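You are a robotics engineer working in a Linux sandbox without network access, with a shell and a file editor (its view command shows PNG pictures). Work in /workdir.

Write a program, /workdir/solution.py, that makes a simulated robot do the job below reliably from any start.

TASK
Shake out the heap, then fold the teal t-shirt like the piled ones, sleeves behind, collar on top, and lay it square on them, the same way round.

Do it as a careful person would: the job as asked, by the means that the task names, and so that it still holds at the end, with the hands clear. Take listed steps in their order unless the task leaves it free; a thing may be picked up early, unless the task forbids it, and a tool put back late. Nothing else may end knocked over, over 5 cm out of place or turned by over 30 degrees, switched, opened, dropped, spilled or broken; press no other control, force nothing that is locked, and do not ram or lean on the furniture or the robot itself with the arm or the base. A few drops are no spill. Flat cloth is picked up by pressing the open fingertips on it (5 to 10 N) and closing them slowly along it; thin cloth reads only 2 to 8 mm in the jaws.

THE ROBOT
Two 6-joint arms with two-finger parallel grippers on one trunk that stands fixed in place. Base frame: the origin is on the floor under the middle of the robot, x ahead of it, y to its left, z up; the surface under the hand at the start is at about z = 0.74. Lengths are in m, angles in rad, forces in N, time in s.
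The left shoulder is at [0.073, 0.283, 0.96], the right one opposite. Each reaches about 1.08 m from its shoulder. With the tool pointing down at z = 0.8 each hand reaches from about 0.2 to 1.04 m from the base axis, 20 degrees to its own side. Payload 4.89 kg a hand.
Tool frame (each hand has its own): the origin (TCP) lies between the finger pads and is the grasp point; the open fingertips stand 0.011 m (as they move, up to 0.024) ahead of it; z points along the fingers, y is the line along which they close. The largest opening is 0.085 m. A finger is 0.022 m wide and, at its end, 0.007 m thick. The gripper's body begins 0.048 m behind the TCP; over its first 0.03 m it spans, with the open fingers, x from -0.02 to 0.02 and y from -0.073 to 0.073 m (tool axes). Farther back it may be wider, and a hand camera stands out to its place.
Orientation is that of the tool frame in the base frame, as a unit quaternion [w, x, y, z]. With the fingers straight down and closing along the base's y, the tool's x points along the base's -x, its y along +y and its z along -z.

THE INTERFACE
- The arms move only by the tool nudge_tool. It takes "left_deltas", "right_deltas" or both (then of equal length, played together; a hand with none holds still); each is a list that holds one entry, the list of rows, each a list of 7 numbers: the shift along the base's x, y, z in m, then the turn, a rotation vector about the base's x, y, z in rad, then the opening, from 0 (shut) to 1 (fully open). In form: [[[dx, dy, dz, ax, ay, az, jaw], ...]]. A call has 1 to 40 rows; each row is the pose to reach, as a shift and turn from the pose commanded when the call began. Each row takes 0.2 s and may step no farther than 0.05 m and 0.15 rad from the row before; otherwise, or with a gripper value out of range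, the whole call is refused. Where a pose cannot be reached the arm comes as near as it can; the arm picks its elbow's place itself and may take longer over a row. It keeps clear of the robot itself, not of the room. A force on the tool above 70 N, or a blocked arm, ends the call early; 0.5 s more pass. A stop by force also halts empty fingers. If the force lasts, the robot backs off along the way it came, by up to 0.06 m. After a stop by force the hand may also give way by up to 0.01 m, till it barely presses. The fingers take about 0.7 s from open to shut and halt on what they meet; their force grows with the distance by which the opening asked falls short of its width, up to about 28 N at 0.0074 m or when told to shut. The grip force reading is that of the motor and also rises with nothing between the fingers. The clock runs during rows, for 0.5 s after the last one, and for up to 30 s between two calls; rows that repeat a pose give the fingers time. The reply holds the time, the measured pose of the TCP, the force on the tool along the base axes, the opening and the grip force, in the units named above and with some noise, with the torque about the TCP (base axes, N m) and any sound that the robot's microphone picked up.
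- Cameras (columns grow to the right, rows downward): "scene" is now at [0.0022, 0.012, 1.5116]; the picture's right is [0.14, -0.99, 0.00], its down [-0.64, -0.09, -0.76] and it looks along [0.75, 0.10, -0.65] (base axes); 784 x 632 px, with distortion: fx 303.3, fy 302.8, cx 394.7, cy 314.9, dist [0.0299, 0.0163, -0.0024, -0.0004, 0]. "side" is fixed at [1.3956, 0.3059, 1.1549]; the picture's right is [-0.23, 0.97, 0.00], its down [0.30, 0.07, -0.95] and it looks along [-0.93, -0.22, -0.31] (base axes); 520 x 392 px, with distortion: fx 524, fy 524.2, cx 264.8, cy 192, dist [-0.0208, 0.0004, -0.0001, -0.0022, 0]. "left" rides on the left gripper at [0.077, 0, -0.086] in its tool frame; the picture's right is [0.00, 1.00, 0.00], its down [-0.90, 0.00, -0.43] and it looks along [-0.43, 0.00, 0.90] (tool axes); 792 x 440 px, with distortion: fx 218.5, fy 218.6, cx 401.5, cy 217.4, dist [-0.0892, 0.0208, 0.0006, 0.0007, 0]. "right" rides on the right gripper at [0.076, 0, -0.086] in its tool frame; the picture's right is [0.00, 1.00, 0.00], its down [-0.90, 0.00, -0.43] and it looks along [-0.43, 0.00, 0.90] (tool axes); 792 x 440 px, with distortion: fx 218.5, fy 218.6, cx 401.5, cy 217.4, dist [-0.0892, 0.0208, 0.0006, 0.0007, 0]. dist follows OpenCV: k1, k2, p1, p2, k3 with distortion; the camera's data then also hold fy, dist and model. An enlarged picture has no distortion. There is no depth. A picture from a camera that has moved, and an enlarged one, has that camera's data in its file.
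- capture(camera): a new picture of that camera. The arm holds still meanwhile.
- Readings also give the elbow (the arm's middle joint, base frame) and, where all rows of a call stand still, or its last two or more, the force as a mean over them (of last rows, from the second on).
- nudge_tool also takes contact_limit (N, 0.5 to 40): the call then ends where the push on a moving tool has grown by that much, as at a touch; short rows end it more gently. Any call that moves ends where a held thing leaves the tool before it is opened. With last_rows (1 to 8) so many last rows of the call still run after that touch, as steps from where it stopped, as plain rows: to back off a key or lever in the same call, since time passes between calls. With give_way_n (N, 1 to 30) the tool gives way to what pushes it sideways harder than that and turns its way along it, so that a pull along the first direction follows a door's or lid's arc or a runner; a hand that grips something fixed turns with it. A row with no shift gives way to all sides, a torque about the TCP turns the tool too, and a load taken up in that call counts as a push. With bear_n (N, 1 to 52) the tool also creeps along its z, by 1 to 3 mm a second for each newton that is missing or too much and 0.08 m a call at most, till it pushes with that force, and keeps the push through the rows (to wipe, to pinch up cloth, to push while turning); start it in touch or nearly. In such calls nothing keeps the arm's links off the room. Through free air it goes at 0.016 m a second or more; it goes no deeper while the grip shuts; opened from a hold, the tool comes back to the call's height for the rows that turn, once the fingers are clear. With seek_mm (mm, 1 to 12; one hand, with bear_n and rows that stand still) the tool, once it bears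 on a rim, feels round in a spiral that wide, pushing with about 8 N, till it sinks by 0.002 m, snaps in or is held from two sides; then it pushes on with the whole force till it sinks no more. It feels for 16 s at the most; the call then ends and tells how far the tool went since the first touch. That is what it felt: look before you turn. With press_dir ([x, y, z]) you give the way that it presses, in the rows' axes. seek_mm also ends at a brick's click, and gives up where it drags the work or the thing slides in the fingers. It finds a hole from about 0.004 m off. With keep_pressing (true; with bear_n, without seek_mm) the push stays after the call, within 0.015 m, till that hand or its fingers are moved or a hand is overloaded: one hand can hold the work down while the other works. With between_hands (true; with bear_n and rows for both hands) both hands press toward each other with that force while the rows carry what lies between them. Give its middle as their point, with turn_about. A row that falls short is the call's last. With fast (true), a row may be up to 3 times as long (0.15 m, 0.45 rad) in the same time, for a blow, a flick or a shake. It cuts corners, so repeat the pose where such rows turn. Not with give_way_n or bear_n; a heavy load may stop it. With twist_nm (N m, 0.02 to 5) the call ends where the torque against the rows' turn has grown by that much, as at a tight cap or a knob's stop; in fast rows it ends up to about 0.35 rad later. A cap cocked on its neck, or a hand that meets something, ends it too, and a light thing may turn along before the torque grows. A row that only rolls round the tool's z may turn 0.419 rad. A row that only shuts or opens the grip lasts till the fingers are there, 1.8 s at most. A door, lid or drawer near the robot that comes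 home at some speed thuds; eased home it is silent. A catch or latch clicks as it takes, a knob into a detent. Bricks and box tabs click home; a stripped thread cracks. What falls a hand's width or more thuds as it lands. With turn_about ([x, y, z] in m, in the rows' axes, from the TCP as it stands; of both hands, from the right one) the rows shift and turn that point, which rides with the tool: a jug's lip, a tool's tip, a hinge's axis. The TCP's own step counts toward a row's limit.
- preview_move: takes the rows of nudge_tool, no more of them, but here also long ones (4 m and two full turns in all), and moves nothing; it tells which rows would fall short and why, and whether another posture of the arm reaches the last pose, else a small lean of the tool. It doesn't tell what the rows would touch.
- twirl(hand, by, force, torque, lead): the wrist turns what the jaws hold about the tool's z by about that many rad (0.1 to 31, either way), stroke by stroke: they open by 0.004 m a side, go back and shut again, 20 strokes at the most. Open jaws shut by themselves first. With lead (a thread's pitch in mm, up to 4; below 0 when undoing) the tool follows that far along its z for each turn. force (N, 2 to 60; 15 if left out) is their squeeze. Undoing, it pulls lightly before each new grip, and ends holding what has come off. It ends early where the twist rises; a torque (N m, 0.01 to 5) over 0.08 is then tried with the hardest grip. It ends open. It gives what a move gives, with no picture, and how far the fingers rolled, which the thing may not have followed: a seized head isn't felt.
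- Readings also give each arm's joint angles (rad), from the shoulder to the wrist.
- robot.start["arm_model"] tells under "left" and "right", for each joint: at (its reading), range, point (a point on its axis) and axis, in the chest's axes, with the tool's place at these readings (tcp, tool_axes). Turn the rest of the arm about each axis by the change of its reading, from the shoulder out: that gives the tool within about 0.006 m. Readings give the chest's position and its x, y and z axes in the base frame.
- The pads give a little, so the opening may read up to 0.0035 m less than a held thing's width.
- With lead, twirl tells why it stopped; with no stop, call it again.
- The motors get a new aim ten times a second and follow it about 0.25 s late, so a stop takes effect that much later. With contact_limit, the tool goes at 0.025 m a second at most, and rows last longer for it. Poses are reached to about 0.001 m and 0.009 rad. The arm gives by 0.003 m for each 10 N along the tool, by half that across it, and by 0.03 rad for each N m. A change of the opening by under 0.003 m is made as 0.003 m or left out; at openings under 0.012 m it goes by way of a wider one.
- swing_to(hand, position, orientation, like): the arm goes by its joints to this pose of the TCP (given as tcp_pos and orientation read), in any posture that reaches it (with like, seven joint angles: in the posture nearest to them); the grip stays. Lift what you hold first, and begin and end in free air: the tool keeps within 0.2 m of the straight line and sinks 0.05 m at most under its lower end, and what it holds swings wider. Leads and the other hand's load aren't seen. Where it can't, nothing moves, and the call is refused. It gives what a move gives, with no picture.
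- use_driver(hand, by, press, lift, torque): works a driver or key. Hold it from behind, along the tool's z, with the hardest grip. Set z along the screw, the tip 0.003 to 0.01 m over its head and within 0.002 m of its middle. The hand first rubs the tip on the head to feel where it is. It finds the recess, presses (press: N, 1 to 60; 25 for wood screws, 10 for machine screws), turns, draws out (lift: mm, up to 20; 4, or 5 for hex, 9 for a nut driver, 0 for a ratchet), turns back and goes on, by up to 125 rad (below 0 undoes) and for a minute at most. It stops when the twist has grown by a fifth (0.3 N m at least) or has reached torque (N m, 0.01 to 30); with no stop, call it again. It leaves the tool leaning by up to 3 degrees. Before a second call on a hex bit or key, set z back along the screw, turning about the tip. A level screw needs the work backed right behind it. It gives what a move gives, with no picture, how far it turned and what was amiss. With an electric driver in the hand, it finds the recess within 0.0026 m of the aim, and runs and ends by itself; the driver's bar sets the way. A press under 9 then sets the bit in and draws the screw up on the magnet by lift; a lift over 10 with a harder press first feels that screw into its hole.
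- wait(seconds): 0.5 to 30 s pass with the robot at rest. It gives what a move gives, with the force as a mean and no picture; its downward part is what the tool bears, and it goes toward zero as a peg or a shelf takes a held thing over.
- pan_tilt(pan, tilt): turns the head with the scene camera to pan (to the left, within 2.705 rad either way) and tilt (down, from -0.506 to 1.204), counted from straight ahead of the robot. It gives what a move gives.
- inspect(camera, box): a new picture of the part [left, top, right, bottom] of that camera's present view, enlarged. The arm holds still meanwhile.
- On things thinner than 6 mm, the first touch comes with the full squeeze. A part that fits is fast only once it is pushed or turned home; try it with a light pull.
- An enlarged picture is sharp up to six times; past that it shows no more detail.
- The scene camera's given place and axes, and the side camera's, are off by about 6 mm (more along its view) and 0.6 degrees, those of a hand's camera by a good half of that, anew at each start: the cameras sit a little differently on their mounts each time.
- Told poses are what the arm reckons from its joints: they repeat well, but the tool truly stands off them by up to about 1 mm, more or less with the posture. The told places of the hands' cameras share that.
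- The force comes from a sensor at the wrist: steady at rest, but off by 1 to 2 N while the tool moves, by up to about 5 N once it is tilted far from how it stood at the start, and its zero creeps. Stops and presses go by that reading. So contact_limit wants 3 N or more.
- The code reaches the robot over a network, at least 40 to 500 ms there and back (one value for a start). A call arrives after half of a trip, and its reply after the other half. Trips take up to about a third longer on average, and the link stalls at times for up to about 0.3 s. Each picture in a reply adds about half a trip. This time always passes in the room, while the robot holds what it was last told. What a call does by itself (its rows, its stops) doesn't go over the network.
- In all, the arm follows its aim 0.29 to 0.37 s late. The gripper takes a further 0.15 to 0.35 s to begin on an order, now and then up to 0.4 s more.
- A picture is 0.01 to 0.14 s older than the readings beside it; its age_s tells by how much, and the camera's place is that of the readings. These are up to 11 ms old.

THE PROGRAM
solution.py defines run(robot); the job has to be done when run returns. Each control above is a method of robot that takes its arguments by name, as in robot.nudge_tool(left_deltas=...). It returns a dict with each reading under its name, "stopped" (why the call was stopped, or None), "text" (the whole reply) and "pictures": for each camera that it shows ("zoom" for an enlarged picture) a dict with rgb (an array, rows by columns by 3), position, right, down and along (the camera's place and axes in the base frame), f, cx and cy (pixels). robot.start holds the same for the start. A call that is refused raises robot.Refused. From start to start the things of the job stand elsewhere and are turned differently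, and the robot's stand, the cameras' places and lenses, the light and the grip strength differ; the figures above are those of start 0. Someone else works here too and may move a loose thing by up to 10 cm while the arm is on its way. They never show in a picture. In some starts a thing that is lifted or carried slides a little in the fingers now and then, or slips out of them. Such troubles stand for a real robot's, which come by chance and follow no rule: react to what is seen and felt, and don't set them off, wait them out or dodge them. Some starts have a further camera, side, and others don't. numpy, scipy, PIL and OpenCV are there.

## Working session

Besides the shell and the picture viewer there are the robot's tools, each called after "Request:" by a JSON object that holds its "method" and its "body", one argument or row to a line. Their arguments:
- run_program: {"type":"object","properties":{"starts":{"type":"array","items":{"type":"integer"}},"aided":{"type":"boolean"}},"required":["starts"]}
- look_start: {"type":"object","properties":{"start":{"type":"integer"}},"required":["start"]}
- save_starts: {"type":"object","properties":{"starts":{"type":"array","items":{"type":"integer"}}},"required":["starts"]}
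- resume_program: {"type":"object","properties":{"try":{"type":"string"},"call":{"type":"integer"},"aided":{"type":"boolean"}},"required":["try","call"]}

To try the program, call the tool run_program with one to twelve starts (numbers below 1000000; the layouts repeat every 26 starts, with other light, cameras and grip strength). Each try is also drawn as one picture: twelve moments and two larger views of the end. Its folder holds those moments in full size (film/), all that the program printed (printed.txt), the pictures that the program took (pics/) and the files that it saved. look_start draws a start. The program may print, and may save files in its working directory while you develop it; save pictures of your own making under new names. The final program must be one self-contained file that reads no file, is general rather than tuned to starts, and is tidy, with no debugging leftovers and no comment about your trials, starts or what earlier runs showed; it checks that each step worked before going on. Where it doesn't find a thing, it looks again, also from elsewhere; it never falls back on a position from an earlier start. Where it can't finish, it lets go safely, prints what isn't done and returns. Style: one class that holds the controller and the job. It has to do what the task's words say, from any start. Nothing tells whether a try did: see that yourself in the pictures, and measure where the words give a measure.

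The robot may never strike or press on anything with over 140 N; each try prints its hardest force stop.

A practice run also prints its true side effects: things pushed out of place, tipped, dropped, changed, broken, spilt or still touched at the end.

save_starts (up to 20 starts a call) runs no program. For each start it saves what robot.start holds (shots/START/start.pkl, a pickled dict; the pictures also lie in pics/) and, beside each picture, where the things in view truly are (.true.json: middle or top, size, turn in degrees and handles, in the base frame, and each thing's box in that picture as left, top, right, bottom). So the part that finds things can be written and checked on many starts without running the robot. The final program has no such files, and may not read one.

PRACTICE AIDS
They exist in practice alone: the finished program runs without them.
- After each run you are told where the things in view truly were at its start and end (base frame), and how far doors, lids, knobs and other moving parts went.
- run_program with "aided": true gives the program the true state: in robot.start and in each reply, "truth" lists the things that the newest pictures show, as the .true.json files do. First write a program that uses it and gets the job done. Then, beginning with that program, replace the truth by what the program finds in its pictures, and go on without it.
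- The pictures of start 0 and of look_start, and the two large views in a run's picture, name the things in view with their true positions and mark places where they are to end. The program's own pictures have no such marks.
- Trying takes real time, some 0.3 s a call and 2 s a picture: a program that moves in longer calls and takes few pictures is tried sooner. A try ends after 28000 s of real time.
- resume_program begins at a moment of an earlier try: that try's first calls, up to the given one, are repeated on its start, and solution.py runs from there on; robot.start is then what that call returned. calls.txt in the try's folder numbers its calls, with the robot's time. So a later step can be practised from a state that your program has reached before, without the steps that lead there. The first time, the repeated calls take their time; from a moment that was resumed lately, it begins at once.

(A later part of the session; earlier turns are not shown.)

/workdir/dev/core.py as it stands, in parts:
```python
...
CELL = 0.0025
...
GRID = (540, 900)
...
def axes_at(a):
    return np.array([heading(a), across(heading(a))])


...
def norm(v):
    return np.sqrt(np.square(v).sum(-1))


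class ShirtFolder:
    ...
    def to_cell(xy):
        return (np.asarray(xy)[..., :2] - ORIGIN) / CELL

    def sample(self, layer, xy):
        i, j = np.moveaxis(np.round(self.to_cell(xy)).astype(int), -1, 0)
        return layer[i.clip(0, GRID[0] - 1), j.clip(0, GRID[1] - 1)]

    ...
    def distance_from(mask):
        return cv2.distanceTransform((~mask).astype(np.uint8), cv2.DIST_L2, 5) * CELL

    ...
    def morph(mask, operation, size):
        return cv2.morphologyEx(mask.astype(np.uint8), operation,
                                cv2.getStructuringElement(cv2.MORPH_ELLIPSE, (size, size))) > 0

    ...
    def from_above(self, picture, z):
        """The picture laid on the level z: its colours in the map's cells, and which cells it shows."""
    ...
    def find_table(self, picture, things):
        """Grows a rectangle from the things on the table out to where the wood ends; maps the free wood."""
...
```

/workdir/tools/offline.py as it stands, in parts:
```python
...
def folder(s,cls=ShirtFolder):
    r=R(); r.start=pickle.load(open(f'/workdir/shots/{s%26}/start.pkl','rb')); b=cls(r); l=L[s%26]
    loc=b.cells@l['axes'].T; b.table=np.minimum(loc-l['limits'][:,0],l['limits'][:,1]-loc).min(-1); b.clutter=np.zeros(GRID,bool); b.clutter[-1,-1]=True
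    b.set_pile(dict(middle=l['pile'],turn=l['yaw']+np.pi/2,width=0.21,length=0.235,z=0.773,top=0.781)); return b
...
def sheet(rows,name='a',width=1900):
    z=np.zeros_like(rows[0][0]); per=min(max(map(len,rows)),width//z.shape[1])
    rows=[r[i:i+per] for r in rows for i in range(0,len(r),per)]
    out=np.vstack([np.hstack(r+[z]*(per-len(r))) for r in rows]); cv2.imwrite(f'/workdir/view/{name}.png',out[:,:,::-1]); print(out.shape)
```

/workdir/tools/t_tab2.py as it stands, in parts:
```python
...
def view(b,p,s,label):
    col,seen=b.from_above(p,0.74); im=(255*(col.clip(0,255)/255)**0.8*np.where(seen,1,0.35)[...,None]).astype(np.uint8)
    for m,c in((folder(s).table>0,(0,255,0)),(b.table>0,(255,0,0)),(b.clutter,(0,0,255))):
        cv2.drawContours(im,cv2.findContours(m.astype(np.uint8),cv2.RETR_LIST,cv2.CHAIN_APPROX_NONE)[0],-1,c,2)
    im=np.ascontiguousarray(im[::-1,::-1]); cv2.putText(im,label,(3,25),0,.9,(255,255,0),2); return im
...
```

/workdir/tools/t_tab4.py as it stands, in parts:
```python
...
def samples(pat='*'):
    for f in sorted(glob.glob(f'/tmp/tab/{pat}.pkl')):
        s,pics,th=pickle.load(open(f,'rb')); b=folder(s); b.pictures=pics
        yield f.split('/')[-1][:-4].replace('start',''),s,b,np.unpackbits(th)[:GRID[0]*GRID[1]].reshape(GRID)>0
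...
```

```bash
cd /workdir; cat tools/t_tab4.py; echo ------; cat tools/t_tab2.py; echo -----; awk '/def find_table/,/def on_table/' dev/core.py | head -120
```

```text
from t_tab2 import *
def samples(pat='*'):
    for f in sorted(glob.glob(f'/tmp/tab/{pat}.pkl')):
        s,pics,th=pickle.load(open(f,'rb')); b=folder(s); b.pictures=pics
        yield f.split('/')[-1][:-4].replace('start',''),s,b,np.unpackbits(th)[:GRID[0]*GRID[1]].reshape(GRID)>0
def layers(b,things):
    out=[]
    for p in b.pictures.values():
        col,seen=b.from_above(p,0.74); gap=b.distance_from(things|b.morph(b.is_teal(col)&seen,cv2.MORPH_OPEN,5)&(b.distance_from(things)<0.1)); seen&=gap>0.015
        tone=np.log(cv2.GaussianBlur(col,(0,0),0.8)+8); out.append((tone-np.median(tone[seen&(gap<0.1)],axis=0),seen))
    return out
if __name__=='__main__':
  for name,s,b,things in samples():
    l=L[s%26]; axes,lim=l['axes'],l['limits']; lay=layers(b,things); mid=b.cells[things].mean(0)@axes.T; txt=[]; ins=[]
    for axis,end in [(0,0),(0,1),(1,0),(1,1)]:
        out=mid[axis]+(2*end-1)*np.arange(0,1.3,0.005); along=np.linspace(lim[1-axis,0]+.02,lim[1-axis,1]-.02,100)
        spots=out[:,None,None]*axes[axis]+along[None,:,None]*axes[1-axis]; ok=((b.to_cell(spots)>=0)&(b.to_cell(spots)<GRID)).all(-1)&(norm(spots)<1.25)
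        K,C=[],[]
        for tone,seen in lay:
            k=b.sample(seen,spots)&ok; k=k[4:]&k[:-4]; t=b.sample(tone,spots); d=t[4:]-t[:-4]
            K.append(k); C.append(k&((np.abs(d.mean(-1))>0.13)|(np.abs(d[...,0]-d[...,2])>0.1)))
        def prof(k,c): return ndimage.minimum_filter1d(np.where(k.sum(1)>=8,c.sum(1)/np.maximum(k.sum(1),1),0),3,origin=-1)
        P=[prof(K[2],C[2]),prof(np.any(K,0),np.any(C,0))]; e=(2*end-1)*(out[3:-1]-lim[axis,end]); at=np.abs(e)<0.03
        if np.any(K,0)[at].sum(1).max(initial=0)>=8: txt.append('%d%d %.2f/%.2f'%(axis,end,P[0][at].max(),P[1][at].max()))
        else: txt.append('%d%d unseen   '%(axis,end))
        ins.append([p[e<-0.035].max(initial=0) for p in P])
    print(name.ljust(10),'L%-2d'%(s%26),' | '.join(txt),'|| inside',np.round(np.max(ins,0),2))
------
from t_fin2 import *
from scipy.spatial.transform import Rotation as Rot
M=np.array([[0,1,0],[-0.903,0,-0.43],[-0.43,0,0.903]])
def setup(r):
    s=int(r.split('start')[1].split('_')[0]); b=folder(s); f=lambda n:pic(sorted(glob.glob(r+f'/pics/*_{n}.png'))[1+(n=='scene')])
    first=b.with_arms(pic(sorted(glob.glob(r+'/pics/*_scene.png'))[1])); st=dict(b.state)
    for h in HANDS:
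        p=f(h); R=Rot.align_vectors([p['right'],p['down'],p['along']],M)[0]; x,y,z,w=R.as_quat()
        st[h+'_orientation']=[w,x,y,z]; st[h+'_tcp_pos']=p['position']-R.apply([0.077,0,-0.086])
    b.state=st; b.pictures={c:b.with_arms(f(c)) for c in ('left','right','scene')}
    things=b.teal_things(first,(0,0),1.3); b.spot=b.cells[things].mean(0); things|=b.teal_things(b.pictures['scene'],b.spot,0.45)
    return s,b,things
def view(b,p,s,label):
    col,seen=b.from_above(p,0.74); im=(255*(col.clip(0,255)/255)**0.8*np.where(seen,1,0.35)[...,None]).astype(np.uint8)
    for m,c in((folder(s).table>0,(0,255,0)),(b.table>0,(255,0,0)),(b.clutter,(0,0,255))):
        cv2.drawContours(im,cv2.findContours(m.astype(np.uint8),cv2.RETR_LIST,cv2.CHAIN_APPROX_NONE)[0],-1,c,2)
    im=np.ascontiguousarray(im[::-1,::-1]); cv2.putText(im,label,(3,25),0,.9,(255,255,0),2); return im
if __name__=='__main__':
    s,b,things=setup(glob.glob('/workdir/runs/'+sys.argv[1])[0]); b.find_table(b.pictures['scene'],things)
    sheet([[view(b,p,s,c) for c,p in b.pictures.items()]+[cv2.resize(b.pictures['scene']['rgb'],(900,540))]])
-----
    def find_table(self, picture, things):
        """Grows a rectangle from the things on the table out to where the wood ends; maps the free wood."""
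        colours, seen = self.from_above(picture, self.table_z)
        gap = self.distance_from(things)
        seen &= gap > 0.015
        tone = np.log(cv2.GaussianBlur(colours, (0, 0), 0.8) + 8)
        wood = np.median(tone[seen & (gap < 0.1)], axis=0)
        grey = tone.mean(-1)
        tint = np.abs(tone[..., 0] - tone[..., 1] - wood[0] + wood[1])
        near = self.morph(seen & (gap < 0.3), cv2.MORPH_ERODE, 7) & (np.abs(cv2.blur(grey, (9, 9)) - wood.mean()) < 0.4)
        slope = (cv2.Sobel(grey, cv2.CV_32F, 0, 1) + 1j * cv2.Sobel(grey, cv2.CV_32F, 1, 0))[near]
        axes = axes_at(np.angle(np.sum(np.minimum(np.abs(slope), 0.5) ** 2 * np.exp(4j * np.angle(slope)))) / 4)
        middle = self.cells[things].mean(0) @ axes.T
        limits = np.array([middle - 0.15, middle + 0.15]).T
        other = (tint > 0.1) | (np.abs(grey - wood.mean()) > 0.55)
        for axis, end in [(0, 0), (0, 1), (1, 0), (1, 1)] * 3:
            out = middle[axis] + (2 * end - 1) * np.arange(0.0, 1.3, 0.005)
            along = np.linspace(limits[1 - axis, 0] + 0.02, limits[1 - axis, 1] - 0.02, 60)
            spots = out[:, None, None] * axes[axis] + along[None, :, None] * axes[1 - axis]
            inside = ((self.to_cell(spots) >= 0) & (self.to_cell(spots) < GRID)).all(-1)
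            known = self.sample(seen, spots) & inside
            known = known[4:] & known[:-4]
            level = self.sample(grey, spots)
            change = (np.abs(level[4:] - level[:-4]) > 0.13) | self.sample(other, spots)[4:]
            edge = ((change & known).sum(1) > 0.6 * known.sum(1)) & (known.sum(1) >= 8)
            edge = ndimage.minimum_filter1d(edge, 3, origin=-1) | ~inside[4:].any(1)
            limits[axis, end] = out[np.argmax(edge) + 3] if edge.any() else out[-1]
        local = self.cells @ axes.T
        self.table = np.minimum(local - limits[:, 0], limits[:, 1] - local).min(-1)
        self.clutter = self.morph(seen & (gap > 0.06) & (self.table > 0.02) & (tint > 0.2), cv2.MORPH_OPEN, 7)

    def box_of(self, mask, motif):
        """The rectangle round a folded shirt: its middle, width, length and the direction of its collar."""
        (y, x), _, degrees = cv2.minAreaRect((self.rim(mask)[:, ::-1] * 1000).astype(np.float32))
        mark = self.cells[motif].mean(0)
        away = np.array([x, y]) / 1000 - mark
        turn = angle_of(away) + wrap(-np.radians(degrees) - angle_of(away), np.pi / 2)
        local = self.cells[mask] @ axes_at(turn).T
        low, high = np.percentile(local, [2, 98], axis=0)
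        length, width = (high - low) / 0.96
        return dict(middle=(low + high) / 2 @ axes_at(turn), width=width, length=length, turn=turn, mark=mark,
                    filled=mask.sum() * CELL ** 2 / (width * length))

    def find_pile(self, z, near=None, within=True):
        """The well-filled teal rectangle with a print on it, on the level z."""
        teal, red = self.chart(z)
        boxes = []
        for blob in self.blobs(teal & within, 0.02):
            hull = self.hull(blob)
            motif = self.print_in(self.morph(hull, cv2.MORPH_ERODE, 5), teal, red)
            if motif.sum() * CELL ** 2 > 0.002:
                boxes.append(self.box_of(blob | motif | self.morph(motif, cv2.MORPH_DILATE, 7) & hull, motif))
        boxes = [b for b in boxes if b["filled"] > 0.88 and 0.75 < b["width"] / b["length"] < 1.15 and b["length"] < 0.33
                 and (near is None or norm(b["middle"] - near) < 0.16)]
        return dict(max(boxes, key=lambda b: b["filled"]), z=z) if boxes else None

    def level_of(self, middle, low, high):
        """The height at which the two hands' cameras agree best on the print near a place."""
        window = norm(self.cells - middle) < 0.12

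        def mismatch(z):
            views = [self.from_above(self.pictures[h], z) for h in HANDS]
            both = window & views[0][1] & views[1][1]
            return -np.corrcoef(*(colours[both, 0] for colours, _ in views))[0, 1] if both.sum() > 500 else 1.0

        return optimize.minimize_scalar(mismatch, bounds=(low, high), method="bounded", options=dict(xatol=0.001)).x

    def feel_top(self, xy, guess):
        """The height of the pile, by a light touch."""
        hand = min(HANDS, key=lambda h: norm(xy - self.arms[h]["base"][:2]))
        above = self.aim(hand, xy, guess - self.table_z + 0.05, jaw=0.0)
        self.move(*self.transit({hand: self.raised(above, 0.1), OTHER[hand]: self.aside(OTHER[hand], above)}), ({hand: above}, 0.3))
        self.move(({hand: self.raised(above, -0.05)}, 0.012), contact_limit=3.0)
        top = self.pose(hand)[2] - 0.023
        self.move(({hand: self.raised(above, 0.12)}, 0.5))
        return top

    def outline_of(self, box, margin=0.0):
        corners = np.array([[1, 1], [1, -1], [-1, -1], [-1, 1]]) * (np.array([box["length"], box["width"]]) / 2 + margin)
        return box["middle"] + corners @ axes_at(box["turn"])

    def set_pile(self, pile):
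        if self.pile is None or norm(pile["middle"] - self.pile["middle"]) > 0.01:
            self.known_sites = {}
        self.pile = pile
        self.off_pile = self.signed_distance(self.fill(self.outline_of(pile)))
        self.room = np.minimum(np.minimum(self.table, self.off_pile), self.distance_from(self.clutter) - 0.05)

    def measure_pile(self, near, top=None):
        """Looks closely at the pile; feels for its height if that is not known."""
        for apart in (0.13, 0.2, 0.28):
            self.look(near, apart=apart, height=0.17 + apart)
            top = top or self.feel_top(near, self.level_of(near, self.table_z + 0.01, self.table_z + 0.12))
            pile = self.find_pile(top - 0.01, near)
            if pile:
                return self.set_pile(dict(pile, top=top))
            touched = self.pile and self.find_pile(top - 0.01, near, self.off_pile < 0.01)
            if touched and norm(touched["mark"] - self.pile["mark"]) < 0.012:
                return None
        raise RuntimeError("the pile is not in sight")

    def track_pile(self):
        """Follows the pile if the newest pictures show that it was moved."""
        pile = self.find_pile(self.pile["top"] - 0.01, self.pile["middle"])
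        if pile and norm(pile["middle"] - self.pile["middle"]) > 0.03:
            self.set_pile(dict(self.pile, middle=pile["middle"], turn=pile["turn"], mark=pile["mark"]))

    def teal_things(self, picture, near, within):
        colours, seen = self.from_above(picture, self.table_z)
        teal = self.is_teal(colours) & seen & (norm(self.cells - near) < within)
        return np.any([np.zeros(GRID, bool), *self.blobs(teal, 0.006)[:2]], axis=0)

    def survey(self):
        """Finds the table, the pile and the heap, turning the head and looking again if need be."""
        for pan in (None, 0.0, -0.6, 0.6):
            if pan is not None:
                self.call("pan_tilt", pan=pan, tilt=0.8)
            things = self.teal_things(self.photo("scene"), (0, 0), 1.3)
            if not things.any():
                continue
```

```bash
cd /workdir; sed -n 550,597p dev/core.py; echo ...; sed -n 1264,1419p dev/core.py
```

```text
    def survey(self):
        """Finds the table, the pile and the heap, turning the head and looking again if need be."""
        for pan in (None, 0.0, -0.6, 0.6):
            if pan is not None:
                self.call("pan_tilt", pan=pan, tilt=0.8)
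            things = self.teal_things(self.photo("scene"), (0, 0), 1.3)
            if not things.any():
                continue
            self.spot = self.cells[things].mean(0)
            self.look(self.spot, apart=0.2 if pan is None else 0.12 + 0.3 * abs(pan))
            things |= self.teal_things(self.pictures["scene"], self.spot, 0.45)
            pile = self.find_pile(self.table_z + 0.035)
            if pile:
                self.find_table(self.pictures["scene"], things)
                self.measure_pile(pile["middle"])
                heap = things & (self.off_pile > 0.05)
                if heap.any():
                    self.spot = self.cells[heap].mean(0)
                return
        raise RuntimeError("the pile is not in sight")

    # ----------------------------------------------------------------- the shirt

    def find_shirt(self):
        """The shirt on the table and its print, from the newest pictures."""
        teal, red = self.chart(self.table_z + 0.004)
        teal &= (self.table > 0.004) & (self.off_pile > 0.015) & ~self.clutter
        parts = self.blobs(self.morph(teal, cv2.MORPH_CLOSE, 25), 0.006)
        if not parts:
            return None
        motif = self.print_in(parts[0], teal, red)
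        mask = self.blobs(self.morph(parts[0] & teal | motif, cv2.MORPH_CLOSE, 5), 0)[0]
        self.spot = self.cells[mask].mean(0)
        return mask, motif & mask

    def locate(self):
        """Looks for the shirt where it should be, then over the rest of the table."""
        for spot in (self.spot, *(0.65 * heading(a) for a in (0.0, 0.6, -0.6))):
            self.look(spot)
            self.track_pile()
            shirt = self.find_shirt()
            if shirt and norm(self.spot - spot) > 0.15:
                self.look(self.spot)
                shirt = self.find_shirt()
            if shirt:
                return shirt
        return None

...
    def plan_half_fold(self, strip):
        """Pinches across the middle of the strip."""
        along = strip["collar"] - TOP_HALF
        centre = (strip["edges"][1] + strip["edges"][-1]) / 2
        return self.plan_lay(strip["mark"] + (along, np.polyval(centre, along)) @ strip["axes"],
                             angle_of(strip["axes"][0] + strip["axes"][1] * centre[0]))

    def plan_lay(self, middle, facing, spans=HALF_SPANS, gap=0.003, level=0.004):
        """Lifts the shirt by a line across it, so that it hangs in half, and lays it on the pile collar first."""
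        options = []
        for span in spans:
            grips = [(middle + s * span * across(heading(facing)), facing, (-s * span, MIDDLE[1])) for s in (1, -1)]
            for cost, poses, held in self.plan_hold(grips, FOLD_JAW, level=level, line=self.line_on_pile, gap=gap):
                lifting, laying = self.lay_legs(poses, self.line_on_pile(held))
                if self.gap_on(lifting + laying, poses) > gap:
                    options.append((cost, poses, lifting, laying, self.pile["middle"]))
            if options:
                break
        return self.cheapest(options)

    def lay_legs(self, poses, line):
        """Legs that lay the halved shirt on the pile; it is swung ahead if the hands cannot get over the pile's far edge."""
        collar, top = heading(self.pile["turn"]), self.pile["top"] - self.table_z
        fold = self.pile["middle"] - collar * (TOP_HALF / 2 - 0.023)

        def at(ahead, height):
            return self.pair(fold + ahead * collar, top + height, line)

        self.take_both(poses)
        far = self.farthest(lambda d: at(d, TOP_HALF), TOP_HALF + 0.01, 0.0)
        swing = far < TOP_HALF - 0.03
        start, high = far - 0.035 * swing, TOP_HALF + 0.06 + 0.005 * swing
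        lifting = self.lift_both(poses, fold + start * collar, top + high, line, 0.3, top + high + 0.01)
        self.span += 0.008
        lifting.append((at(start, high), 0.2, 2))
        if swing:
            strokes = [{h: p + np.r_[ahead * collar, up, np.zeros(4)] for h, p in at(start, high).items()} for ahead, up in SWING]
            laying = [({}, 0.5, 2), *((goals, 0.74) for goals in (*strokes, at(far - 0.005, 0.177), at(0.8 * far, 0.08)))]
        else:
            laying = [(at(far, TOP_HALF), 0.15)]
        return lifting, [({}, 0.5), *laying, (at(0.04, 0.06), 0.18), (at(0, 0.034), 0.12)]

    def is_square(self, lie):
        """Whether the folded shirt is smooth and matches the pile; later ones are judged more mildly."""
        allowed = min(0.02 + 0.01 * self.state["clock"] / TIME_ALLOWED, 0.025)
        return lie["wrinkles"] < 0.056 + 0.012 * self.packets and allowed > max(
            np.abs(lie["shift"]).max(), lie["jut"].max(), lie["jut"].sum(0).max() - 0.001,
            lie["sticking_out"] + 0.005, np.abs(lie["aside"]).max() - 0.002)

    def stack(self, strip, plan):
        """Folds the strip in half onto the pile and checks it; if it does not lie well, takes it off while there is time."""
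        self.stage = "spoilt"
        self.carry(*plan)
        lie = self.on_pile(strip)
        if lie and self.is_square(lie):
            return "The t-shirt is shaken out, folded and lies on the pile."
        if lie and self.state["clock"] > TIME_ALLOWED - TIME_TO_REFOLD:
            return "Not done: the t-shirt lies folded on the pile, but not neatly, and the time is up."
        self.packets += 1
        plan = lie and self.plan_take_off(lie)
        if plan:
            self.pinch(plan[0])
            if all(map(self.holds, HANDS)):
                return self.put_down(*plan[1:])
            self.move(*self.release({h: self.pose(h) for h in HANDS}))
        return self.pull_off_pile()

    def plan_take_off(self, lie):
        """Pinches both shoulders of the folded shirt, to lay it back on the table as a strip."""
        axes = axes_at(self.pile["turn"])
        for back in (0.06, 0.08):
            grips = [(self.pile["middle"] + (lie["neck"] + (-back, side * 0.066)) @ axes, self.pile["turn"], (-side * 0.066, -back))
                     for side in (1, -1)]
            plan = self.plan_open(grips, 0.4, 0.3, self.pile["top"] - self.table_z + 0.01)
            if plan:
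                return plan
        return None

    def pull_off_pile(self):
        """Takes the shirt off the pile by any place on its rim."""
        places = [(0.0, place) for place in self.outline_of(self.pile, -0.01)]
        self.unfold_from(self.off_pile < 0, places, self.pile["top"] - self.table_z + 0.012, 0.42)

    # ------------------------------------------------------------------- the job

    def step(self):
        """Looks at the shirt and does what it needs next; gives the closing words once the job is at its end."""
        shirt = self.locate()
        if not shirt:
            return self.pull_off_pile()
        mask, motif = shirt
        if self.stage == "heap" and self.grabs < 3:
            return self.unfold(self.grab_heap(mask), 0.4)
        strip = self.stage in ("strip", "spoilt") and self.as_strip(mask, motif)
        if strip:
            if self.stage == "strip" and self.is_neat(strip):
                self.measure_pile(self.pile["middle"], self.pile["top"])
                plan = self.plan_half_fold(strip)
                if plan:
                    return self.stack(strip, plan)
            if self.stage == "strip":
                self.learn_from(strip)
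            plan = self.plan_undo(mask, strip)
            if plan:
                return self.spread(*plan)
        fit = self.fit(mask, motif)
        if strip or not self.is_known(fit):
            return self.restart(mask, {})
        self.restarts = 0
        plan = self.is_flat(fit) and self.plan_side_fold(mask, fit)
        if plan:
            return self.fold_sides(*plan)
        corners = self.free_corners(mask, fit, 0.08)
        plan = self.spreads < 6 and self.plan_spread(mask, fit, corners)
        return self.spread(*plan) if plan else self.restart(mask, corners)

    @staticmethod
    def is_known(fit):
        """Whether enough of the shirt lies open to tell its parts."""
        least = 0.54 if fit["explained"] > 0.48 else 0.6 if fit["print_aside"] is not None else 0.75
        return fit["outside"] < 0.12 and fit["open"] > least

    def is_flat(self, fit):
        return fit["print_aside"] is not None and fit["body"] > (0.945 if self.spreads < 3 else 0.9)

    def recover(self, trouble):
        """Goes on with a hand that still carries the shirt and had no part in the trouble; else lets go."""
        self.crease = None
        for hand in HANDS:
            if self.holds(hand) and self.pose(hand)[2] > self.table_z + 0.15 and f"{hand} hand" not in str(trouble):
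                with suppress(*self.troubles):
                    self.move(({OTHER[hand]: self.raised(self.pose(OTHER[hand]), 0.004, 0.7)}, 0.1, 4))
                    return self.unfold(hand)
                break
        self.let_go()

    def run(self):
        setbacks, trouble = 0, None
        while self.state["clock"] < TIME_ALLOWED and setbacks < 8:
            try:
                if self.pile is None:
                    self.survey()
                outcome = self.step()
                if outcome:
                    return print(outcome)
                setbacks = 0
            except self.troubles as error:
                setbacks, trouble = setbacks + 1, error
                self.recover(error)
        self.let_go()
        print(f"Not done: the t-shirt does not lie folded on the pile ({trouble if setbacks else 'the time is up'}).")


def run(robot):
    ShirtFolder(robot).run()
```

```bash
cd /workdir/tools; time python3 t_tab4.py 2>&1 | tail -75; nproc
```

```text
012_1067   L1  00 1.00/1.00 | 01 unseen    | 10 1.00/1.00 | 11 0.86/0.76 || inside [0.16 0.16]
012_108    L4  00 1.00/1.00 | 01 0.94/1.00 | 10 1.00/1.00 | 11 unseen    || inside [1. 1.]
012_137    L7  00 1.00/1.00 | 01 0.90/1.00 | 10 0.90/0.98 | 11 unseen    || inside [0.23 0.5 ]
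012_2008   L6  00 1.00/0.98 | 01 unseen    | 10 0.13/0.78 | 11 1.00/0.94 || inside [0.18 0.39]
012_257    L23 00 1.00/1.00 | 01 unseen    | 10 1.00/0.98 | 11 0.74/0.80 || inside [0.12 0.51]
012_26016  L16 00 1.00/1.00 | 01 1.00/1.00 | 10 1.00/1.00 | 11 unseen    || inside [0.15 0.5 ]
012_3137   L17 00 1.00/1.00 | 01 unseen    | 10 1.00/1.00 | 11 0.90/0.90 || inside [0.26 0.36]
012_393    L3  00 1.00/1.00 | 01 0.23/0.74 | 10 0.86/0.87 | 11 unseen    || inside [0.15 0.28]
012_52038  L12 00 1.00/1.00 | 01 1.00/1.00 | 10 1.00/1.00 | 11 unseen    || inside [0.89 0.95]
012_57     L5  00 0.71/0.44 | 01 1.00/1.00 | 10 1.00/1.00 | 11 0.00/0.00 || inside [0.16 0.35]
012_7809   L9  00 0.88/0.77 | 01 unseen    | 10 0.83/0.99 | 11 0.00/0.00 || inside [0.88 0.88]
012_89     L11 00 0.96/0.85 | 01 1.00/0.85 | 10 1.00/1.00 | 11 unseen    || inside [0.32 0.47]
013_1323   L23 00 1.00/1.00 | 01 unseen    | 10 1.00/1.00 | 11 0.76/0.80 || inside [0.44 0.63]
013_15614  L14 00 1.00/1.00 | 01 0.00/0.82 | 10 1.00/1.00 | 11 unseen    || inside [0.27 0.37]
013_210    L2  00 1.00/1.00 | 01 1.00/1.00 | 10 0.98/1.00 | 11 unseen    || inside [0.09 0.44]
013_2600   L0  00 1.00/1.00 | 01 0.13/0.13 | 10 unseen    | 11 unseen    || inside [1. 1.]
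013_266    L6  00 1.00/1.00 | 01 unseen    | 10 1.00/1.00 | 11 0.98/0.92 || inside [0.18 0.2 ]
013_305    L19 00 1.00/1.00 | 01 0.00/0.64 | 10 0.96/0.96 | 11 unseen    || inside [0.25 0.27]
013_411    L21 00 0.97/0.97 | 01 1.00/1.00 | 10 0.99/1.00 | 11 0.00/0.00 || inside [0.33 0.33]
013_4161   L1  00 0.96/1.00 | 01 unseen    | 10 1.00/1.00 | 11 0.92/0.90 || inside [0.18 0.35]
013_529    L9  00 0.92/0.79 | 01 unseen    | 10 1.00/0.99 | 11 unseen    || inside [0.19 0.37]
013_78011  L11 00 1.00/0.85 | 01 1.00/1.00 | 10 1.00/1.00 | 11 unseen    || inside [0.13 0.44]
013_797    L17 00 1.00/1.00 | 01 unseen    | 10 1.00/1.00 | 11 0.98/0.95 || inside [0.24 0.5 ]
013_9365   L5  00 0.64/0.17 | 01 1.00/1.00 | 10 0.91/1.00 | 11 0.00/0.00 || inside [0.27 0.33]
014_1002   L14 00 1.00/1.00 | 01 1.00/1.00 | 10 1.00/1.00 | 11 unseen    || inside [0.2  0.45]
014_1031   L17 00 0.98/0.92 | 01 unseen    | 10 1.00/1.00 | 11 unseen    || inside [0.96 0.87]
014_1060   L20 00 1.00/1.00 | 01 1.00/1.00 | 10 1.00/1.00 | 11 unseen    || inside [0.35 0.44]
014_1115   L23 00 1.00/1.00 | 01 unseen    | 10 0.00/1.00 | 11 0.74/0.88 || inside [0.36 0.4 ]
014_1143   L25 00 1.00/1.00 | 01 1.00/1.00 | 10 1.00/1.00 | 11 1.00/1.00 || inside [0.26 0.26]
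014_806    L0  00 1.00/1.00 | 01 0.00/0.00 | 10 1.00/1.00 | 11 0.00/0.00 || inside [0.21 0.39]
014_833    L1  00 1.00/1.00 | 01 unseen    | 10 0.00/0.97 | 11 1.00/0.72 || inside [0.2  0.17]
014_861    L3  00 1.00/1.00 | 01 1.00/1.00 | 10 1.00/1.00 | 11 unseen    || inside [0.23 0.52]
014_889    L5  00 0.67/0.13 | 01 1.00/1.00 | 10 0.93/1.00 | 11 0.00/0.00 || inside [0.11 0.11]
014_916    L6  00 1.00/0.96 | 01 unseen    | 10 1.00/1.00 | 11 0.98/0.98 || inside [0.15 0.41]
014_945    L9  00 1.00/0.85 | 01 unseen    | 10 1.00/1.00 | 11 unseen    || inside [0.24 0.47]
014_973    L11 00 0.96/0.87 | 01 1.00/1.00 | 10 1.00/1.00 | 11 unseen    || inside [0.17 0.3 ]
015_1145   L1  00 1.00/1.00 | 01 unseen    | 10 1.00/1.00 | 11 unseen    || inside [1.   0.82]
015_1149   L5  00 1.00/0.22 | 01 1.00/1.00 | 10 0.98/1.00 | 11 0.00/0.00 || inside [0.28 0.32]
015_1150   L6  00 1.00/1.00 | 01 unseen    | 10 1.00/1.00 | 11 0.92/1.00 || inside [0.34 0.46]
015_1153   L9  00 0.96/0.84 | 01 unseen    | 10 1.00/0.90 | 11 unseen    || inside [0.22 0.34]
015_1155   L11 00 1.00/0.92 | 01 0.00/0.97 | 10 1.00/1.00 | 11 unseen    || inside [0.22 0.3 ]
015_1161   L17 00 1.00/1.00 | 01 unseen    | 10 1.00/1.00 | 11 unseen    || inside [1.   0.95]
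015_1167   L23 00 1.00/1.00 | 01 unseen    | 10 1.00/0.92 | 11 0.92/0.92 || inside [0.13 0.36]
015_1169   L25 00 1.00/1.00 | 01 1.00/1.00 | 10 1.00/1.00 | 11 unseen    || inside [0.23 0.57]
015_1170   L0  00 1.00/1.00 | 01 0.00/0.00 | 10 1.00/1.00 | 11 0.00/0.00 || inside [0.24 0.37]
015_1174   L4  00 1.00/1.00 | 01 1.00/1.00 | 10 1.00/1.00 | 11 0.00/0.00 || inside [0.18 0.98]
015_1179   L9  00 0.98/0.83 | 01 unseen    | 10 0.17/0.64 | 11 unseen    || inside [0.22 0.43]
015_1205   L9  00 0.94/0.81 | 01 unseen    | 10 1.00/1.00 | 11 unseen    || inside [0.23 0.37]
016_7849   L23 00 1.00/0.99 | 01 unseen    | 10 1.00/1.00 | 11 0.68/0.89 || inside [0.16 0.46]
016_7863   L11 00 0.97/0.94 | 01 1.00/1.00 | 10 1.00/1.00 | 11 unseen    || inside [0.18 0.49]
016_7884   L6  00 1.00/1.00 | 01 unseen    | 10 0.68/0.91 | 11 0.98/0.94 || inside [0.22 0.44]
016_7913   L9  00 0.98/0.85 | 01 unseen    | 10 1.00/0.80 | 11 unseen    || inside [0.27 0.42]
016_7931   L1  00 0.98/1.00 | 01 unseen    | 10 1.00/1.00 | 11 1.00/0.90 || inside [0.25 0.41]
016_7961   L5  00 0.73/0.36 | 01 1.00/1.00 | 10 0.68/0.73 | 11 0.00/0.00 || inside [0.23 0.29]
016_7999   L17 00 1.00/1.00 | 01 unseen    | 10 1.00/1.00 | 11 0.88/0.90 || inside [0.23 0.57]
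016_8008   L0  00 1.00/1.00 | 01 0.00/0.00 | 10 1.00/1.00 | 11 unseen    || inside [0.19 0.29]
016_8037   L3  00 1.00/1.00 | 01 1.00/1.00 | 10 0.98/1.00 | 11 unseen    || inside [0.2  0.59]
016_8072   L12 00 1.00/1.00 | 01 1.00/1.00 | 10 0.81/0.83 | 11 unseen    || inside [0.43 0.94]
016_8105   L19 00 1.00/1.00 | 01 0.08/0.63 | 10 0.94/1.00 | 11 unseen    || inside [0.42 0.52]
016_8134   L22 00 1.00/1.00 | 01 1.00/1.00 | 10 1.00/1.00 | 11 0.00/0.00 || inside [0.21 0.64]
022_10402  L2  00 1.00/1.00 | 01 0.97/0.97 | 10 0.90/0.98 | 11 unseen    || inside [0.16 0.54]
022_10437  L11 00 0.90/0.87 | 01 0.40/0.88 | 10 1.00/1.00 | 11 unseen    || inside [0.29 0.51]
022_10456  L4  00 1.00/1.00 | 01 0.86/1.00 | 10 0.99/1.00 | 11 0.00/0.00 || inside [1. 1.]
022_10487  L9  00 0.98/0.89 | 01 unseen    | 10 1.00/0.94 | 11 unseen    || inside [0.21 0.39]
022_10511  L7  00 0.98/0.98 | 01 0.93/0.96 | 10 0.91/0.91 | 11 unseen    || inside [0.37 0.5 ]
022_10540  L10 00 1.00/1.00 | 01 0.00/0.55 | 10 0.96/0.96 | 11 0.00/0.00 || inside [0.4  0.51]
022_10579  L23 00 1.00/1.00 | 01 unseen    | 10 1.00/1.00 | 11 0.77/0.83 || inside [0.23 0.37]
022_10595  L13 00 1.00/1.00 | 01 1.00/1.00 | 10 1.00/1.00 | 11 unseen    || inside [0.24 0.46]
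022_10624  L16 00 1.00/1.00 | 01 1.00/1.00 | 10 1.00/1.00 | 11 0.00/0.00 || inside [0.17 0.46]
022_10640  L6  00 1.00/0.98 | 01 unseen    | 10 1.00/1.00 | 11 0.97/1.00 || inside [0.22 0.33]
022_10681  L21 00 1.00/1.00 | 01 1.00/1.00 | 10 0.84/0.84 | 11 unseen    || inside [0.24 0.26]
022_10711  L25 00 1.00/1.00 | 01 1.00/1.00 | 10 1.00/1.00 | 11 0.55/0.55 || inside [0.13 0.23]
2
real	0m23.532s
user	0m23.044s
sys	0m1.016s
```

```bash
cd /workdir/tools; cat > t_tab5.py <<'E'
from t_tab4 import *
def new_table(self, picture, things, thr=0.55, rad=1.25):
        colours, seen = self.from_above(picture, self.table_z)
        gap = self.distance_from(things)
        seen &= gap > 0.015
        tone = np.log(cv2.GaussianBlur(colours, (0, 0), 0.8) + 8)
        wood = np.median(tone[seen & (gap < 0.1)], axis=0)
        grey = tone.mean(-1)
        tint = np.abs(tone[..., 0] - tone[..., 1] - wood[0] + wood[1])
        near = self.morph(seen & (gap < 0.3), cv2.MORPH_ERODE, 7) & (np.abs(cv2.blur(grey, (9, 9)) - wood.mean()) < 0.4)
        slope = (cv2.Sobel(grey, cv2.CV_32F, 0, 1) + 1j * cv2.Sobel(grey, cv2.CV_32F, 1, 0))[near]
        axes = axes_at(np.angle(np.sum(np.minimum(np.abs(slope), 0.5) ** 2 * np.exp(4j * np.angle(slope)))) / 4)
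        middle = self.cells[things].mean(0) @ axes.T
        limits = np.array([middle - 0.15, middle + 0.15]).T
        other = (tint > 0.1) | (np.abs(grey - wood.mean()) > 0.55)
        for axis, end in [(0, 0), (0, 1), (1, 0), (1, 1)] * 3:
            out = middle[axis] + (2 * end - 1) * np.arange(0.0, 1.3, 0.005)
            along = np.linspace(limits[1 - axis, 0] + 0.02, limits[1 - axis, 1] - 0.02, 60)
            spots = out[:, None, None] * axes[axis] + along[None, :, None] * axes[1 - axis]
            inside = ((self.to_cell(spots) >= 0) & (self.to_cell(spots) < GRID)).all(-1)
            known = self.sample(seen, spots) & inside & (norm(spots) < rad)
            known = known[4:] & known[:-4]
            level = self.sample(tone, spots)
            step = level[4:] - level[:-4]
            change = (np.abs(step.mean(-1)) > 0.13) | (np.abs(step[..., 0] - step[..., 2]) > 0.1) | self.sample(other, spots)[4:]
            edge = ((change & known).sum(1) > thr * known.sum(1)) & (known.sum(1) >= 8)
            edge = ndimage.minimum_filter1d(edge, 3, origin=-1) | ~inside[4:].any(1)
            limits[axis, end] = out[np.argmax(edge) + 3] if edge.any() else out[-1]
        local = self.cells @ axes.T
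        self.table = np.minimum(local - limits[:, 0], limits[:, 1] - local).min(-1)
        self.clutter = self.morph(seen & (gap > 0.06) & (self.table > 0.02) & (tint > 0.2), cv2.MORPH_OPEN, 7)
if __name__=='__main__':
  for name,s,b,things in samples():
    true=folder(s).table; reach=norm(b.cells)<1.1; txt=[]
    for f in (lambda:b.find_table(b.pictures['scene'],things),lambda:new_table(b,b.pictures['scene'],things),lambda:new_table(b,b.pictures['scene'],things,0.5),lambda:new_table(b,b.pictures['scene'],things,0.55,9)):
        f(); txt.append('%.3f %.3f'%(((b.table>0)&(true<-0.025)&reach).sum()*CELL**2,((b.table<0)&(true>0.025)&reach).sum()*CELL**2))
    print(name.ljust(10),'L%-2d'%(s%26),' | '.join(txt),'' if len(set(txt))==1 else '<<<')
E
time python3 t_tab5.py
```

```text
012_1067   L1  0.000 0.000 | 0.000 0.000 | 0.000 0.000 | 0.000 0.000 
012_108    L4  0.000 0.000 | 0.000 0.000 | 0.000 0.000 | 0.000 0.000 
012_137    L7  0.000 0.000 | 0.000 0.000 | 0.000 0.000 | 0.000 0.000 
012_2008   L6  0.002 0.000 | 0.002 0.000 | 0.002 0.000 | 0.002 0.000 
012_257    L23 0.000 0.000 | 0.000 0.000 | 0.000 0.000 | 0.000 0.000 
012_26016  L16 0.000 0.000 | 0.000 0.000 | 0.000 0.000 | 0.000 0.000 
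012_3137   L17 0.000 0.000 | 0.000 0.000 | 0.000 0.000 | 0.000 0.000 
012_393    L3  0.000 0.000 | 0.000 0.000 | 0.000 0.000 | 0.000 0.000 
012_52038  L12 0.000 0.000 | 0.000 0.002 | 0.000 0.002 | 0.000 0.002 <<<
012_57     L5  0.011 0.000 | 0.000 0.000 | 0.000 0.000 | 0.000 0.000 <<<
012_7809   L9  0.000 0.000 | 0.000 0.000 | 0.000 0.000 | 0.000 0.000 
012_89     L11 0.000 0.000 | 0.000 0.000 | 0.000 0.000 | 0.000 0.000 
013_1323   L23 0.021 0.000 | 0.040 0.000 | 0.040 0.000 | 0.000 0.000 <<<
013_15614  L14 0.000 0.000 | 0.000 0.000 | 0.000 0.000 | 0.000 0.000 
013_210    L2  0.000 0.000 | 0.000 0.000 | 0.000 0.000 | 0.000 0.000 
013_2600   L0  0.280 0.616 | 0.305 0.616 | 0.305 0.616 | 0.280 0.616 <<<
013_266    L6  0.000 0.000 | 0.000 0.000 | 0.000 0.000 | 0.000 0.000 
013_305    L19 0.000 0.005 | 0.000 0.005 | 0.000 0.005 | 0.000 0.005 
013_411    L21 0.000 0.000 | 0.000 0.000 | 0.000 0.000 | 0.000 0.000 
013_4161   L1  0.000 0.000 | 0.000 0.000 | 0.000 0.000 | 0.000 0.000 
013_529    L9  0.000 0.000 | 0.000 0.000 | 0.000 0.000 | 0.000 0.000 
013_78011  L11 0.000 0.000 | 0.000 0.000 | 0.000 0.000 | 0.000 0.000 
013_797    L17 0.000 0.000 | 0.000 0.000 | 0.000 0.000 | 0.000 0.000 
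013_9365   L5  0.000 0.000 | 0.000 0.000 | 0.000 0.000 | 0.000 0.000 
014_1002   L14 0.000 0.000 | 0.000 0.000 | 0.000 0.000 | 0.000 0.000 
014_1031   L17 0.165 0.464 | 0.104 0.464 | 0.104 0.464 | 0.104 0.464 <<<
014_1060   L20 0.001 0.000 | 0.001 0.000 | 0.001 0.000 | 0.001 0.000 
014_1115   L23 0.000 0.000 | 0.043 0.000 | 0.043 0.000 | 0.000 0.000 <<<
014_1143   L25 0.000 0.000 | 0.000 0.000 | 0.000 0.000 | 0.000 0.000 
014_806    L0  0.000 0.000 | 0.000 0.000 | 0.000 0.000 | 0.000 0.000 
014_833    L1  0.004 0.003 | 0.004 0.003 | 0.004 0.003 | 0.004 0.003 
014_861    L3  0.000 0.000 | 0.000 0.000 | 0.000 0.000 | 0.000 0.000 
014_889    L5  0.012 0.000 | 0.000 0.000 | 0.000 0.000 | 0.000 0.000 <<<
014_916    L6  0.000 0.000 | 0.000 0.000 | 0.000 0.000 | 0.000 0.000 
014_945    L9  0.000 0.000 | 0.000 0.000 | 0.000 0.000 | 0.000 0.000 
014_973    L11 0.000 0.000 | 0.000 0.000 | 0.000 0.000 | 0.000 0.000 
015_1145   L1  0.000 0.535 | 0.000 0.535 | 0.000 0.535 | 0.000 0.535 
015_1149   L5  0.006 0.000 | 0.000 0.000 | 0.000 0.000 | 0.000 0.000 <<<
015_1150   L6  0.000 0.000 | 0.000 0.000 | 0.000 0.000 | 0.000 0.000 
015_1153   L9  0.000 0.000 | 0.000 0.000 | 0.000 0.000 | 0.000 0.000 
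015_1155   L11 0.003 0.002 | 0.003 0.002 | 0.003 0.002 | 0.003 0.002 
015_1161   L17 0.119 0.464 | 0.119 0.464 | 0.146 0.464 | 0.119 0.464 <<<
015_1167   L23 0.000 0.000 | 0.000 0.000 | 0.000 0.000 | 0.000 0.000 
015_1169   L25 0.001 0.000 | 0.001 0.000 | 0.001 0.000 | 0.001 0.000 
015_1170   L0  0.000 0.000 | 0.000 0.000 | 0.000 0.000 | 0.000 0.000 
015_1174   L4  0.000 0.000 | 0.000 0.000 | 0.000 0.000 | 0.000 0.000 
015_1179   L9  0.003 0.000 | 0.003 0.003 | 0.003 0.003 | 0.003 0.003 <<<
015_1205   L9  0.000 0.000 | 0.000 0.000 | 0.000 0.000 | 0.000 0.000 
016_7849   L23 0.000 0.000 | 0.043 0.000 | 0.043 0.000 | 0.000 0.000 <<<
016_7863   L11 0.000 0.000 | 0.000 0.000 | 0.000 0.000 | 0.000 0.000 
016_7884   L6  0.000 0.000 | 0.000 0.000 | 0.000 0.000 | 0.000 0.000 
016_7913   L9  0.000 0.000 | 0.000 0.000 | 0.000 0.000 | 0.000 0.000 
016_7931   L1  0.000 0.000 | 0.000 0.000 | 0.000 0.000 | 0.000 0.000 
016_7961   L5  0.000 0.000 | 0.000 0.000 | 0.000 0.000 | 0.000 0.000 
016_7999   L17 0.000 0.000 | 0.000 0.000 | 0.000 0.000 | 0.000 0.000 
016_8008   L0  0.000 0.000 | 0.000 0.000 | 0.000 0.000 | 0.000 0.000 
016_8037   L3  0.000 0.000 | 0.000 0.000 | 0.000 0.000 | 0.000 0.000 
016_8072   L12 0.000 0.000 | 0.000 0.000 | 0.142 0.795 | 0.000 0.000 <<<
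016_8105   L19 0.000 0.007 | 0.000 0.007 | 0.000 0.007 | 0.000 0.002 <<<
016_8134   L22 0.000 0.000 | 0.000 0.000 | 0.000 0.000 | 0.000 0.000 
022_10402  L2  0.000 0.000 | 0.000 0.000 | 0.000 0.000 | 0.000 0.000 
022_10437  L11 0.000 0.000 | 0.000 0.000 | 0.000 0.000 | 0.000 0.000 
022_10456  L4  0.000 0.000 | 0.000 0.000 | 0.000 0.000 | 0.000 0.000 
022_10487  L9  0.000 0.000 | 0.000 0.000 | 0.000 0.000 | 0.000 0.000 
022_10511  L7  0.000 0.001 | 0.000 0.001 | 0.000 0.001 | 0.000 0.001 
022_10540  L10 0.000 0.000 | 0.000 0.000 | 0.000 0.000 | 0.000 0.000 
022_10579  L23 0.657 0.000 | 0.000 0.000 | 0.000 0.000 | 0.000 0.000 <<<
022_10595  L13 0.000 0.000 | 0.000 0.000 | 0.000 0.000 | 0.000 0.000 
022_10624  L16 0.000 0.000 | 0.000 0.000 | 0.000 0.000 | 0.000 0.000 
022_10640  L6  0.000 0.000 | 0.000 0.000 | 0.000 0.000 | 0.000 0.000 
022_10681  L21 0.000 0.000 | 0.000 0.000 | 0.000 0.000 | 0.000 0.000 
022_10711  L25 0.000 0.000 | 0.000 0.000 | 0.000 0.000 | 0.000 0.000 
real	0m52.891s
user	0m51.573s
sys	0m2.068s
```

```bash
cd /workdir/tools; cat > t_tab6.py <<'E'
from t_tab5 import *
rows=[]
for pat in sys.argv[1:]:
  for name,s,b,things in samples(pat):
    new_table(b,b.pictures['scene'],things,0.55,9); b.clutter=things
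    rows.append([view(b,b.pictures['scene'],s,name),view(b,b.pictures['left'],s,'left'),cv2.resize(b.pictures['scene']['rgb'],(700,540))])
sheet(rows)
E
python3 t_tab6.py '013*2600' '014*1031' '015*1145' '015*1161'; python3 -c "
from PIL import Image; im=Image.open('/workdir/view/a.png'); print(im.size)"
```

```text
(1800, 1080)Traceback (most recent call last):
  File "/workdir/tools/t_tab6.py", line 7, in <module>
    sheet(rows)
    ~~~~~^^^^^^
  File "/workdir/tools/offline.py", line 38, in sheet
    out=np.vstack([np.hstack(r+[z]*(per-len(r))) for r in rows]); cv2.imwrite(f'/workdir/view/{name}.png',out[:,:,::-1]); print(out.shape)
    return _nx.concatenate(arrs, 0, dtype=dtype, casting=casting)
           ~~~~~~~~~~~~~~~^^^^^^^^^^^^^^^^^^^^^^^^^^^^^^^^^^^^^^^
ValueError: all the input array dimensions except for the concatenation axis must match exactly, but along dimension 1, the array at index 0 has size 1800 and the array at index 1 has size 1600
```

View /workdir/view/a.png

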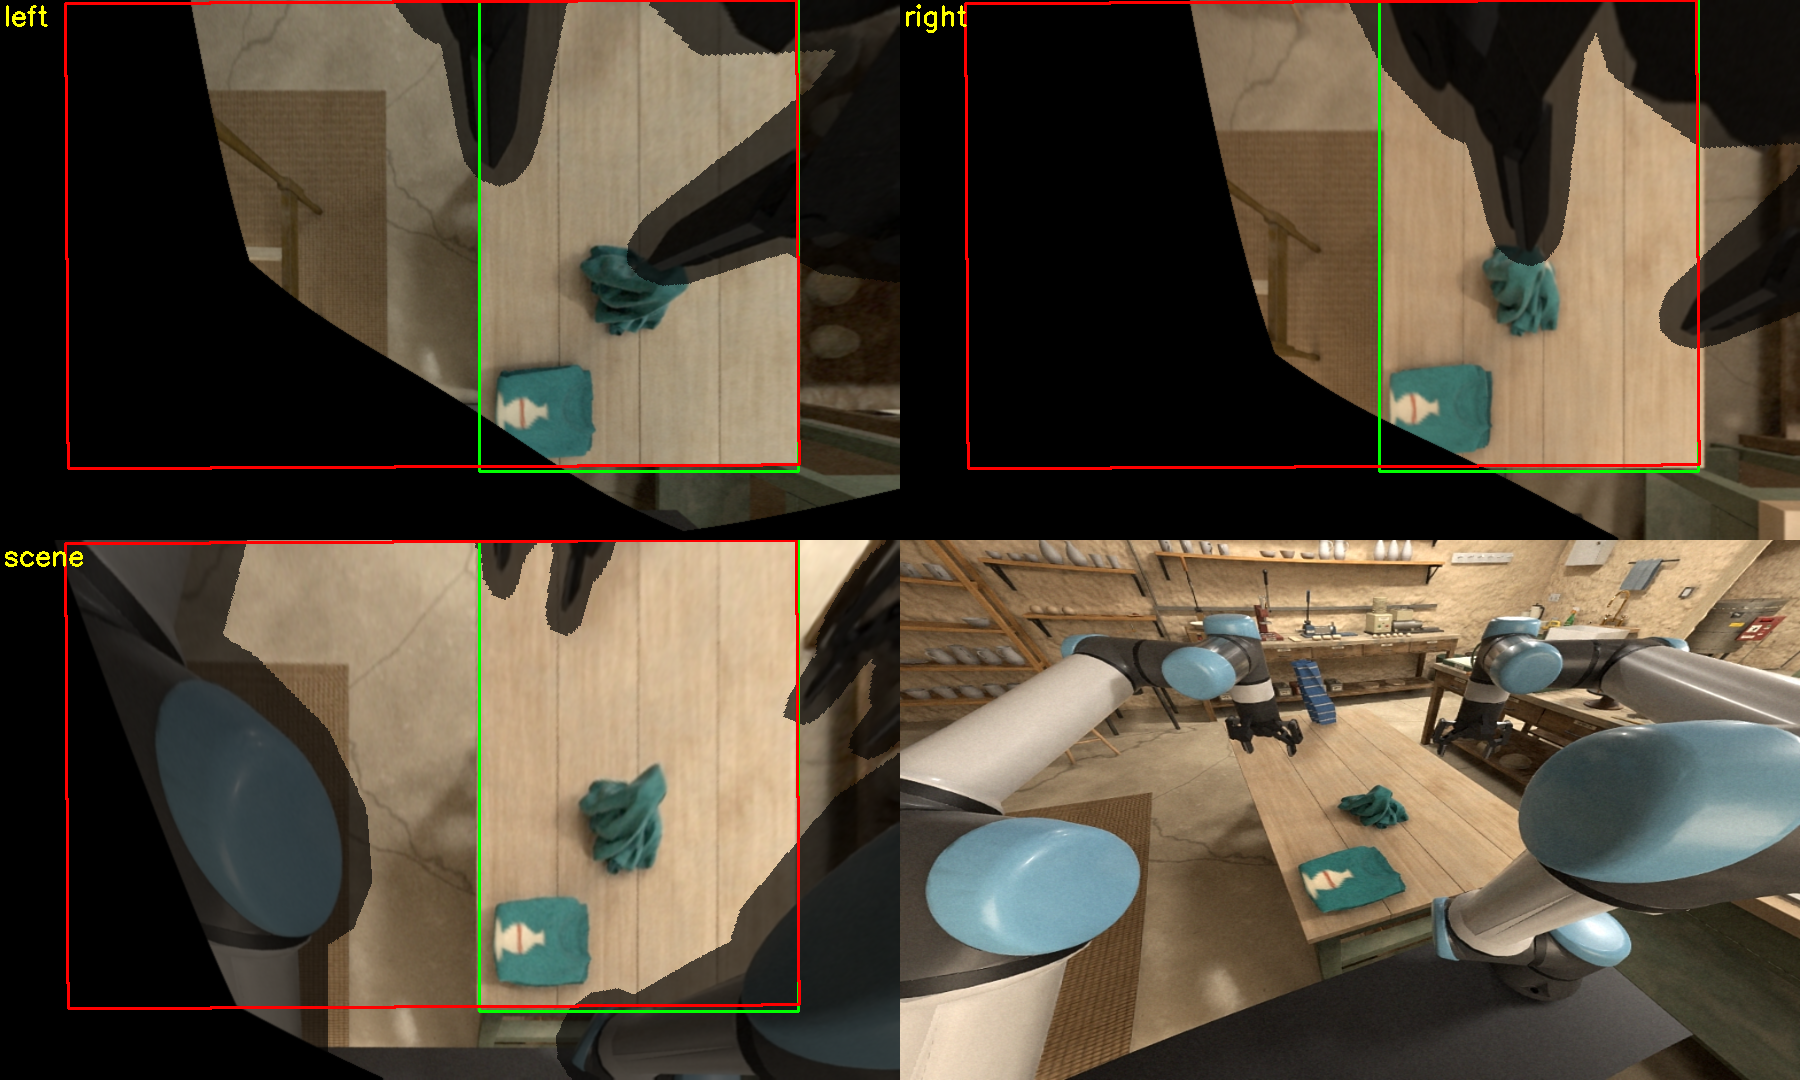

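```bash
cd /workdir/tools; sed -i 's/(700,540)/(900,540)/; s/,view(b,b.pictures\[.left.\],s,.left.)//' t_tab6.py; python3 t_tab6.py '013*2600' '014*1031' '015*1145' '015*1161'
```

```text
(2160, 1800, 3)
```

View /workdir/view/a.png

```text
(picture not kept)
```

Request:
{"method": "save_starts", "body": {
  "starts": [2600,1031,1145,1161]
}}

```text
shots/2600: start.pkl, pics/000_scene.true.json, pics/000_right.true.json, pics/000_left.true.json, pics/000_side.true.json
shots/1031: start.pkl, pics/000_scene.true.json, pics/000_right.true.json, pics/000_left.true.json, pics/000_side.true.json
shots/1145: start.pkl, pics/000_scene.true.json, pics/000_right.true.json, pics/000_left.true.json, pics/000_side.true.json
shots/1161: start.pkl, pics/000_scene.true.json, pics/000_right.true.json, pics/000_left.true.json, pics/000_side.true.json
```

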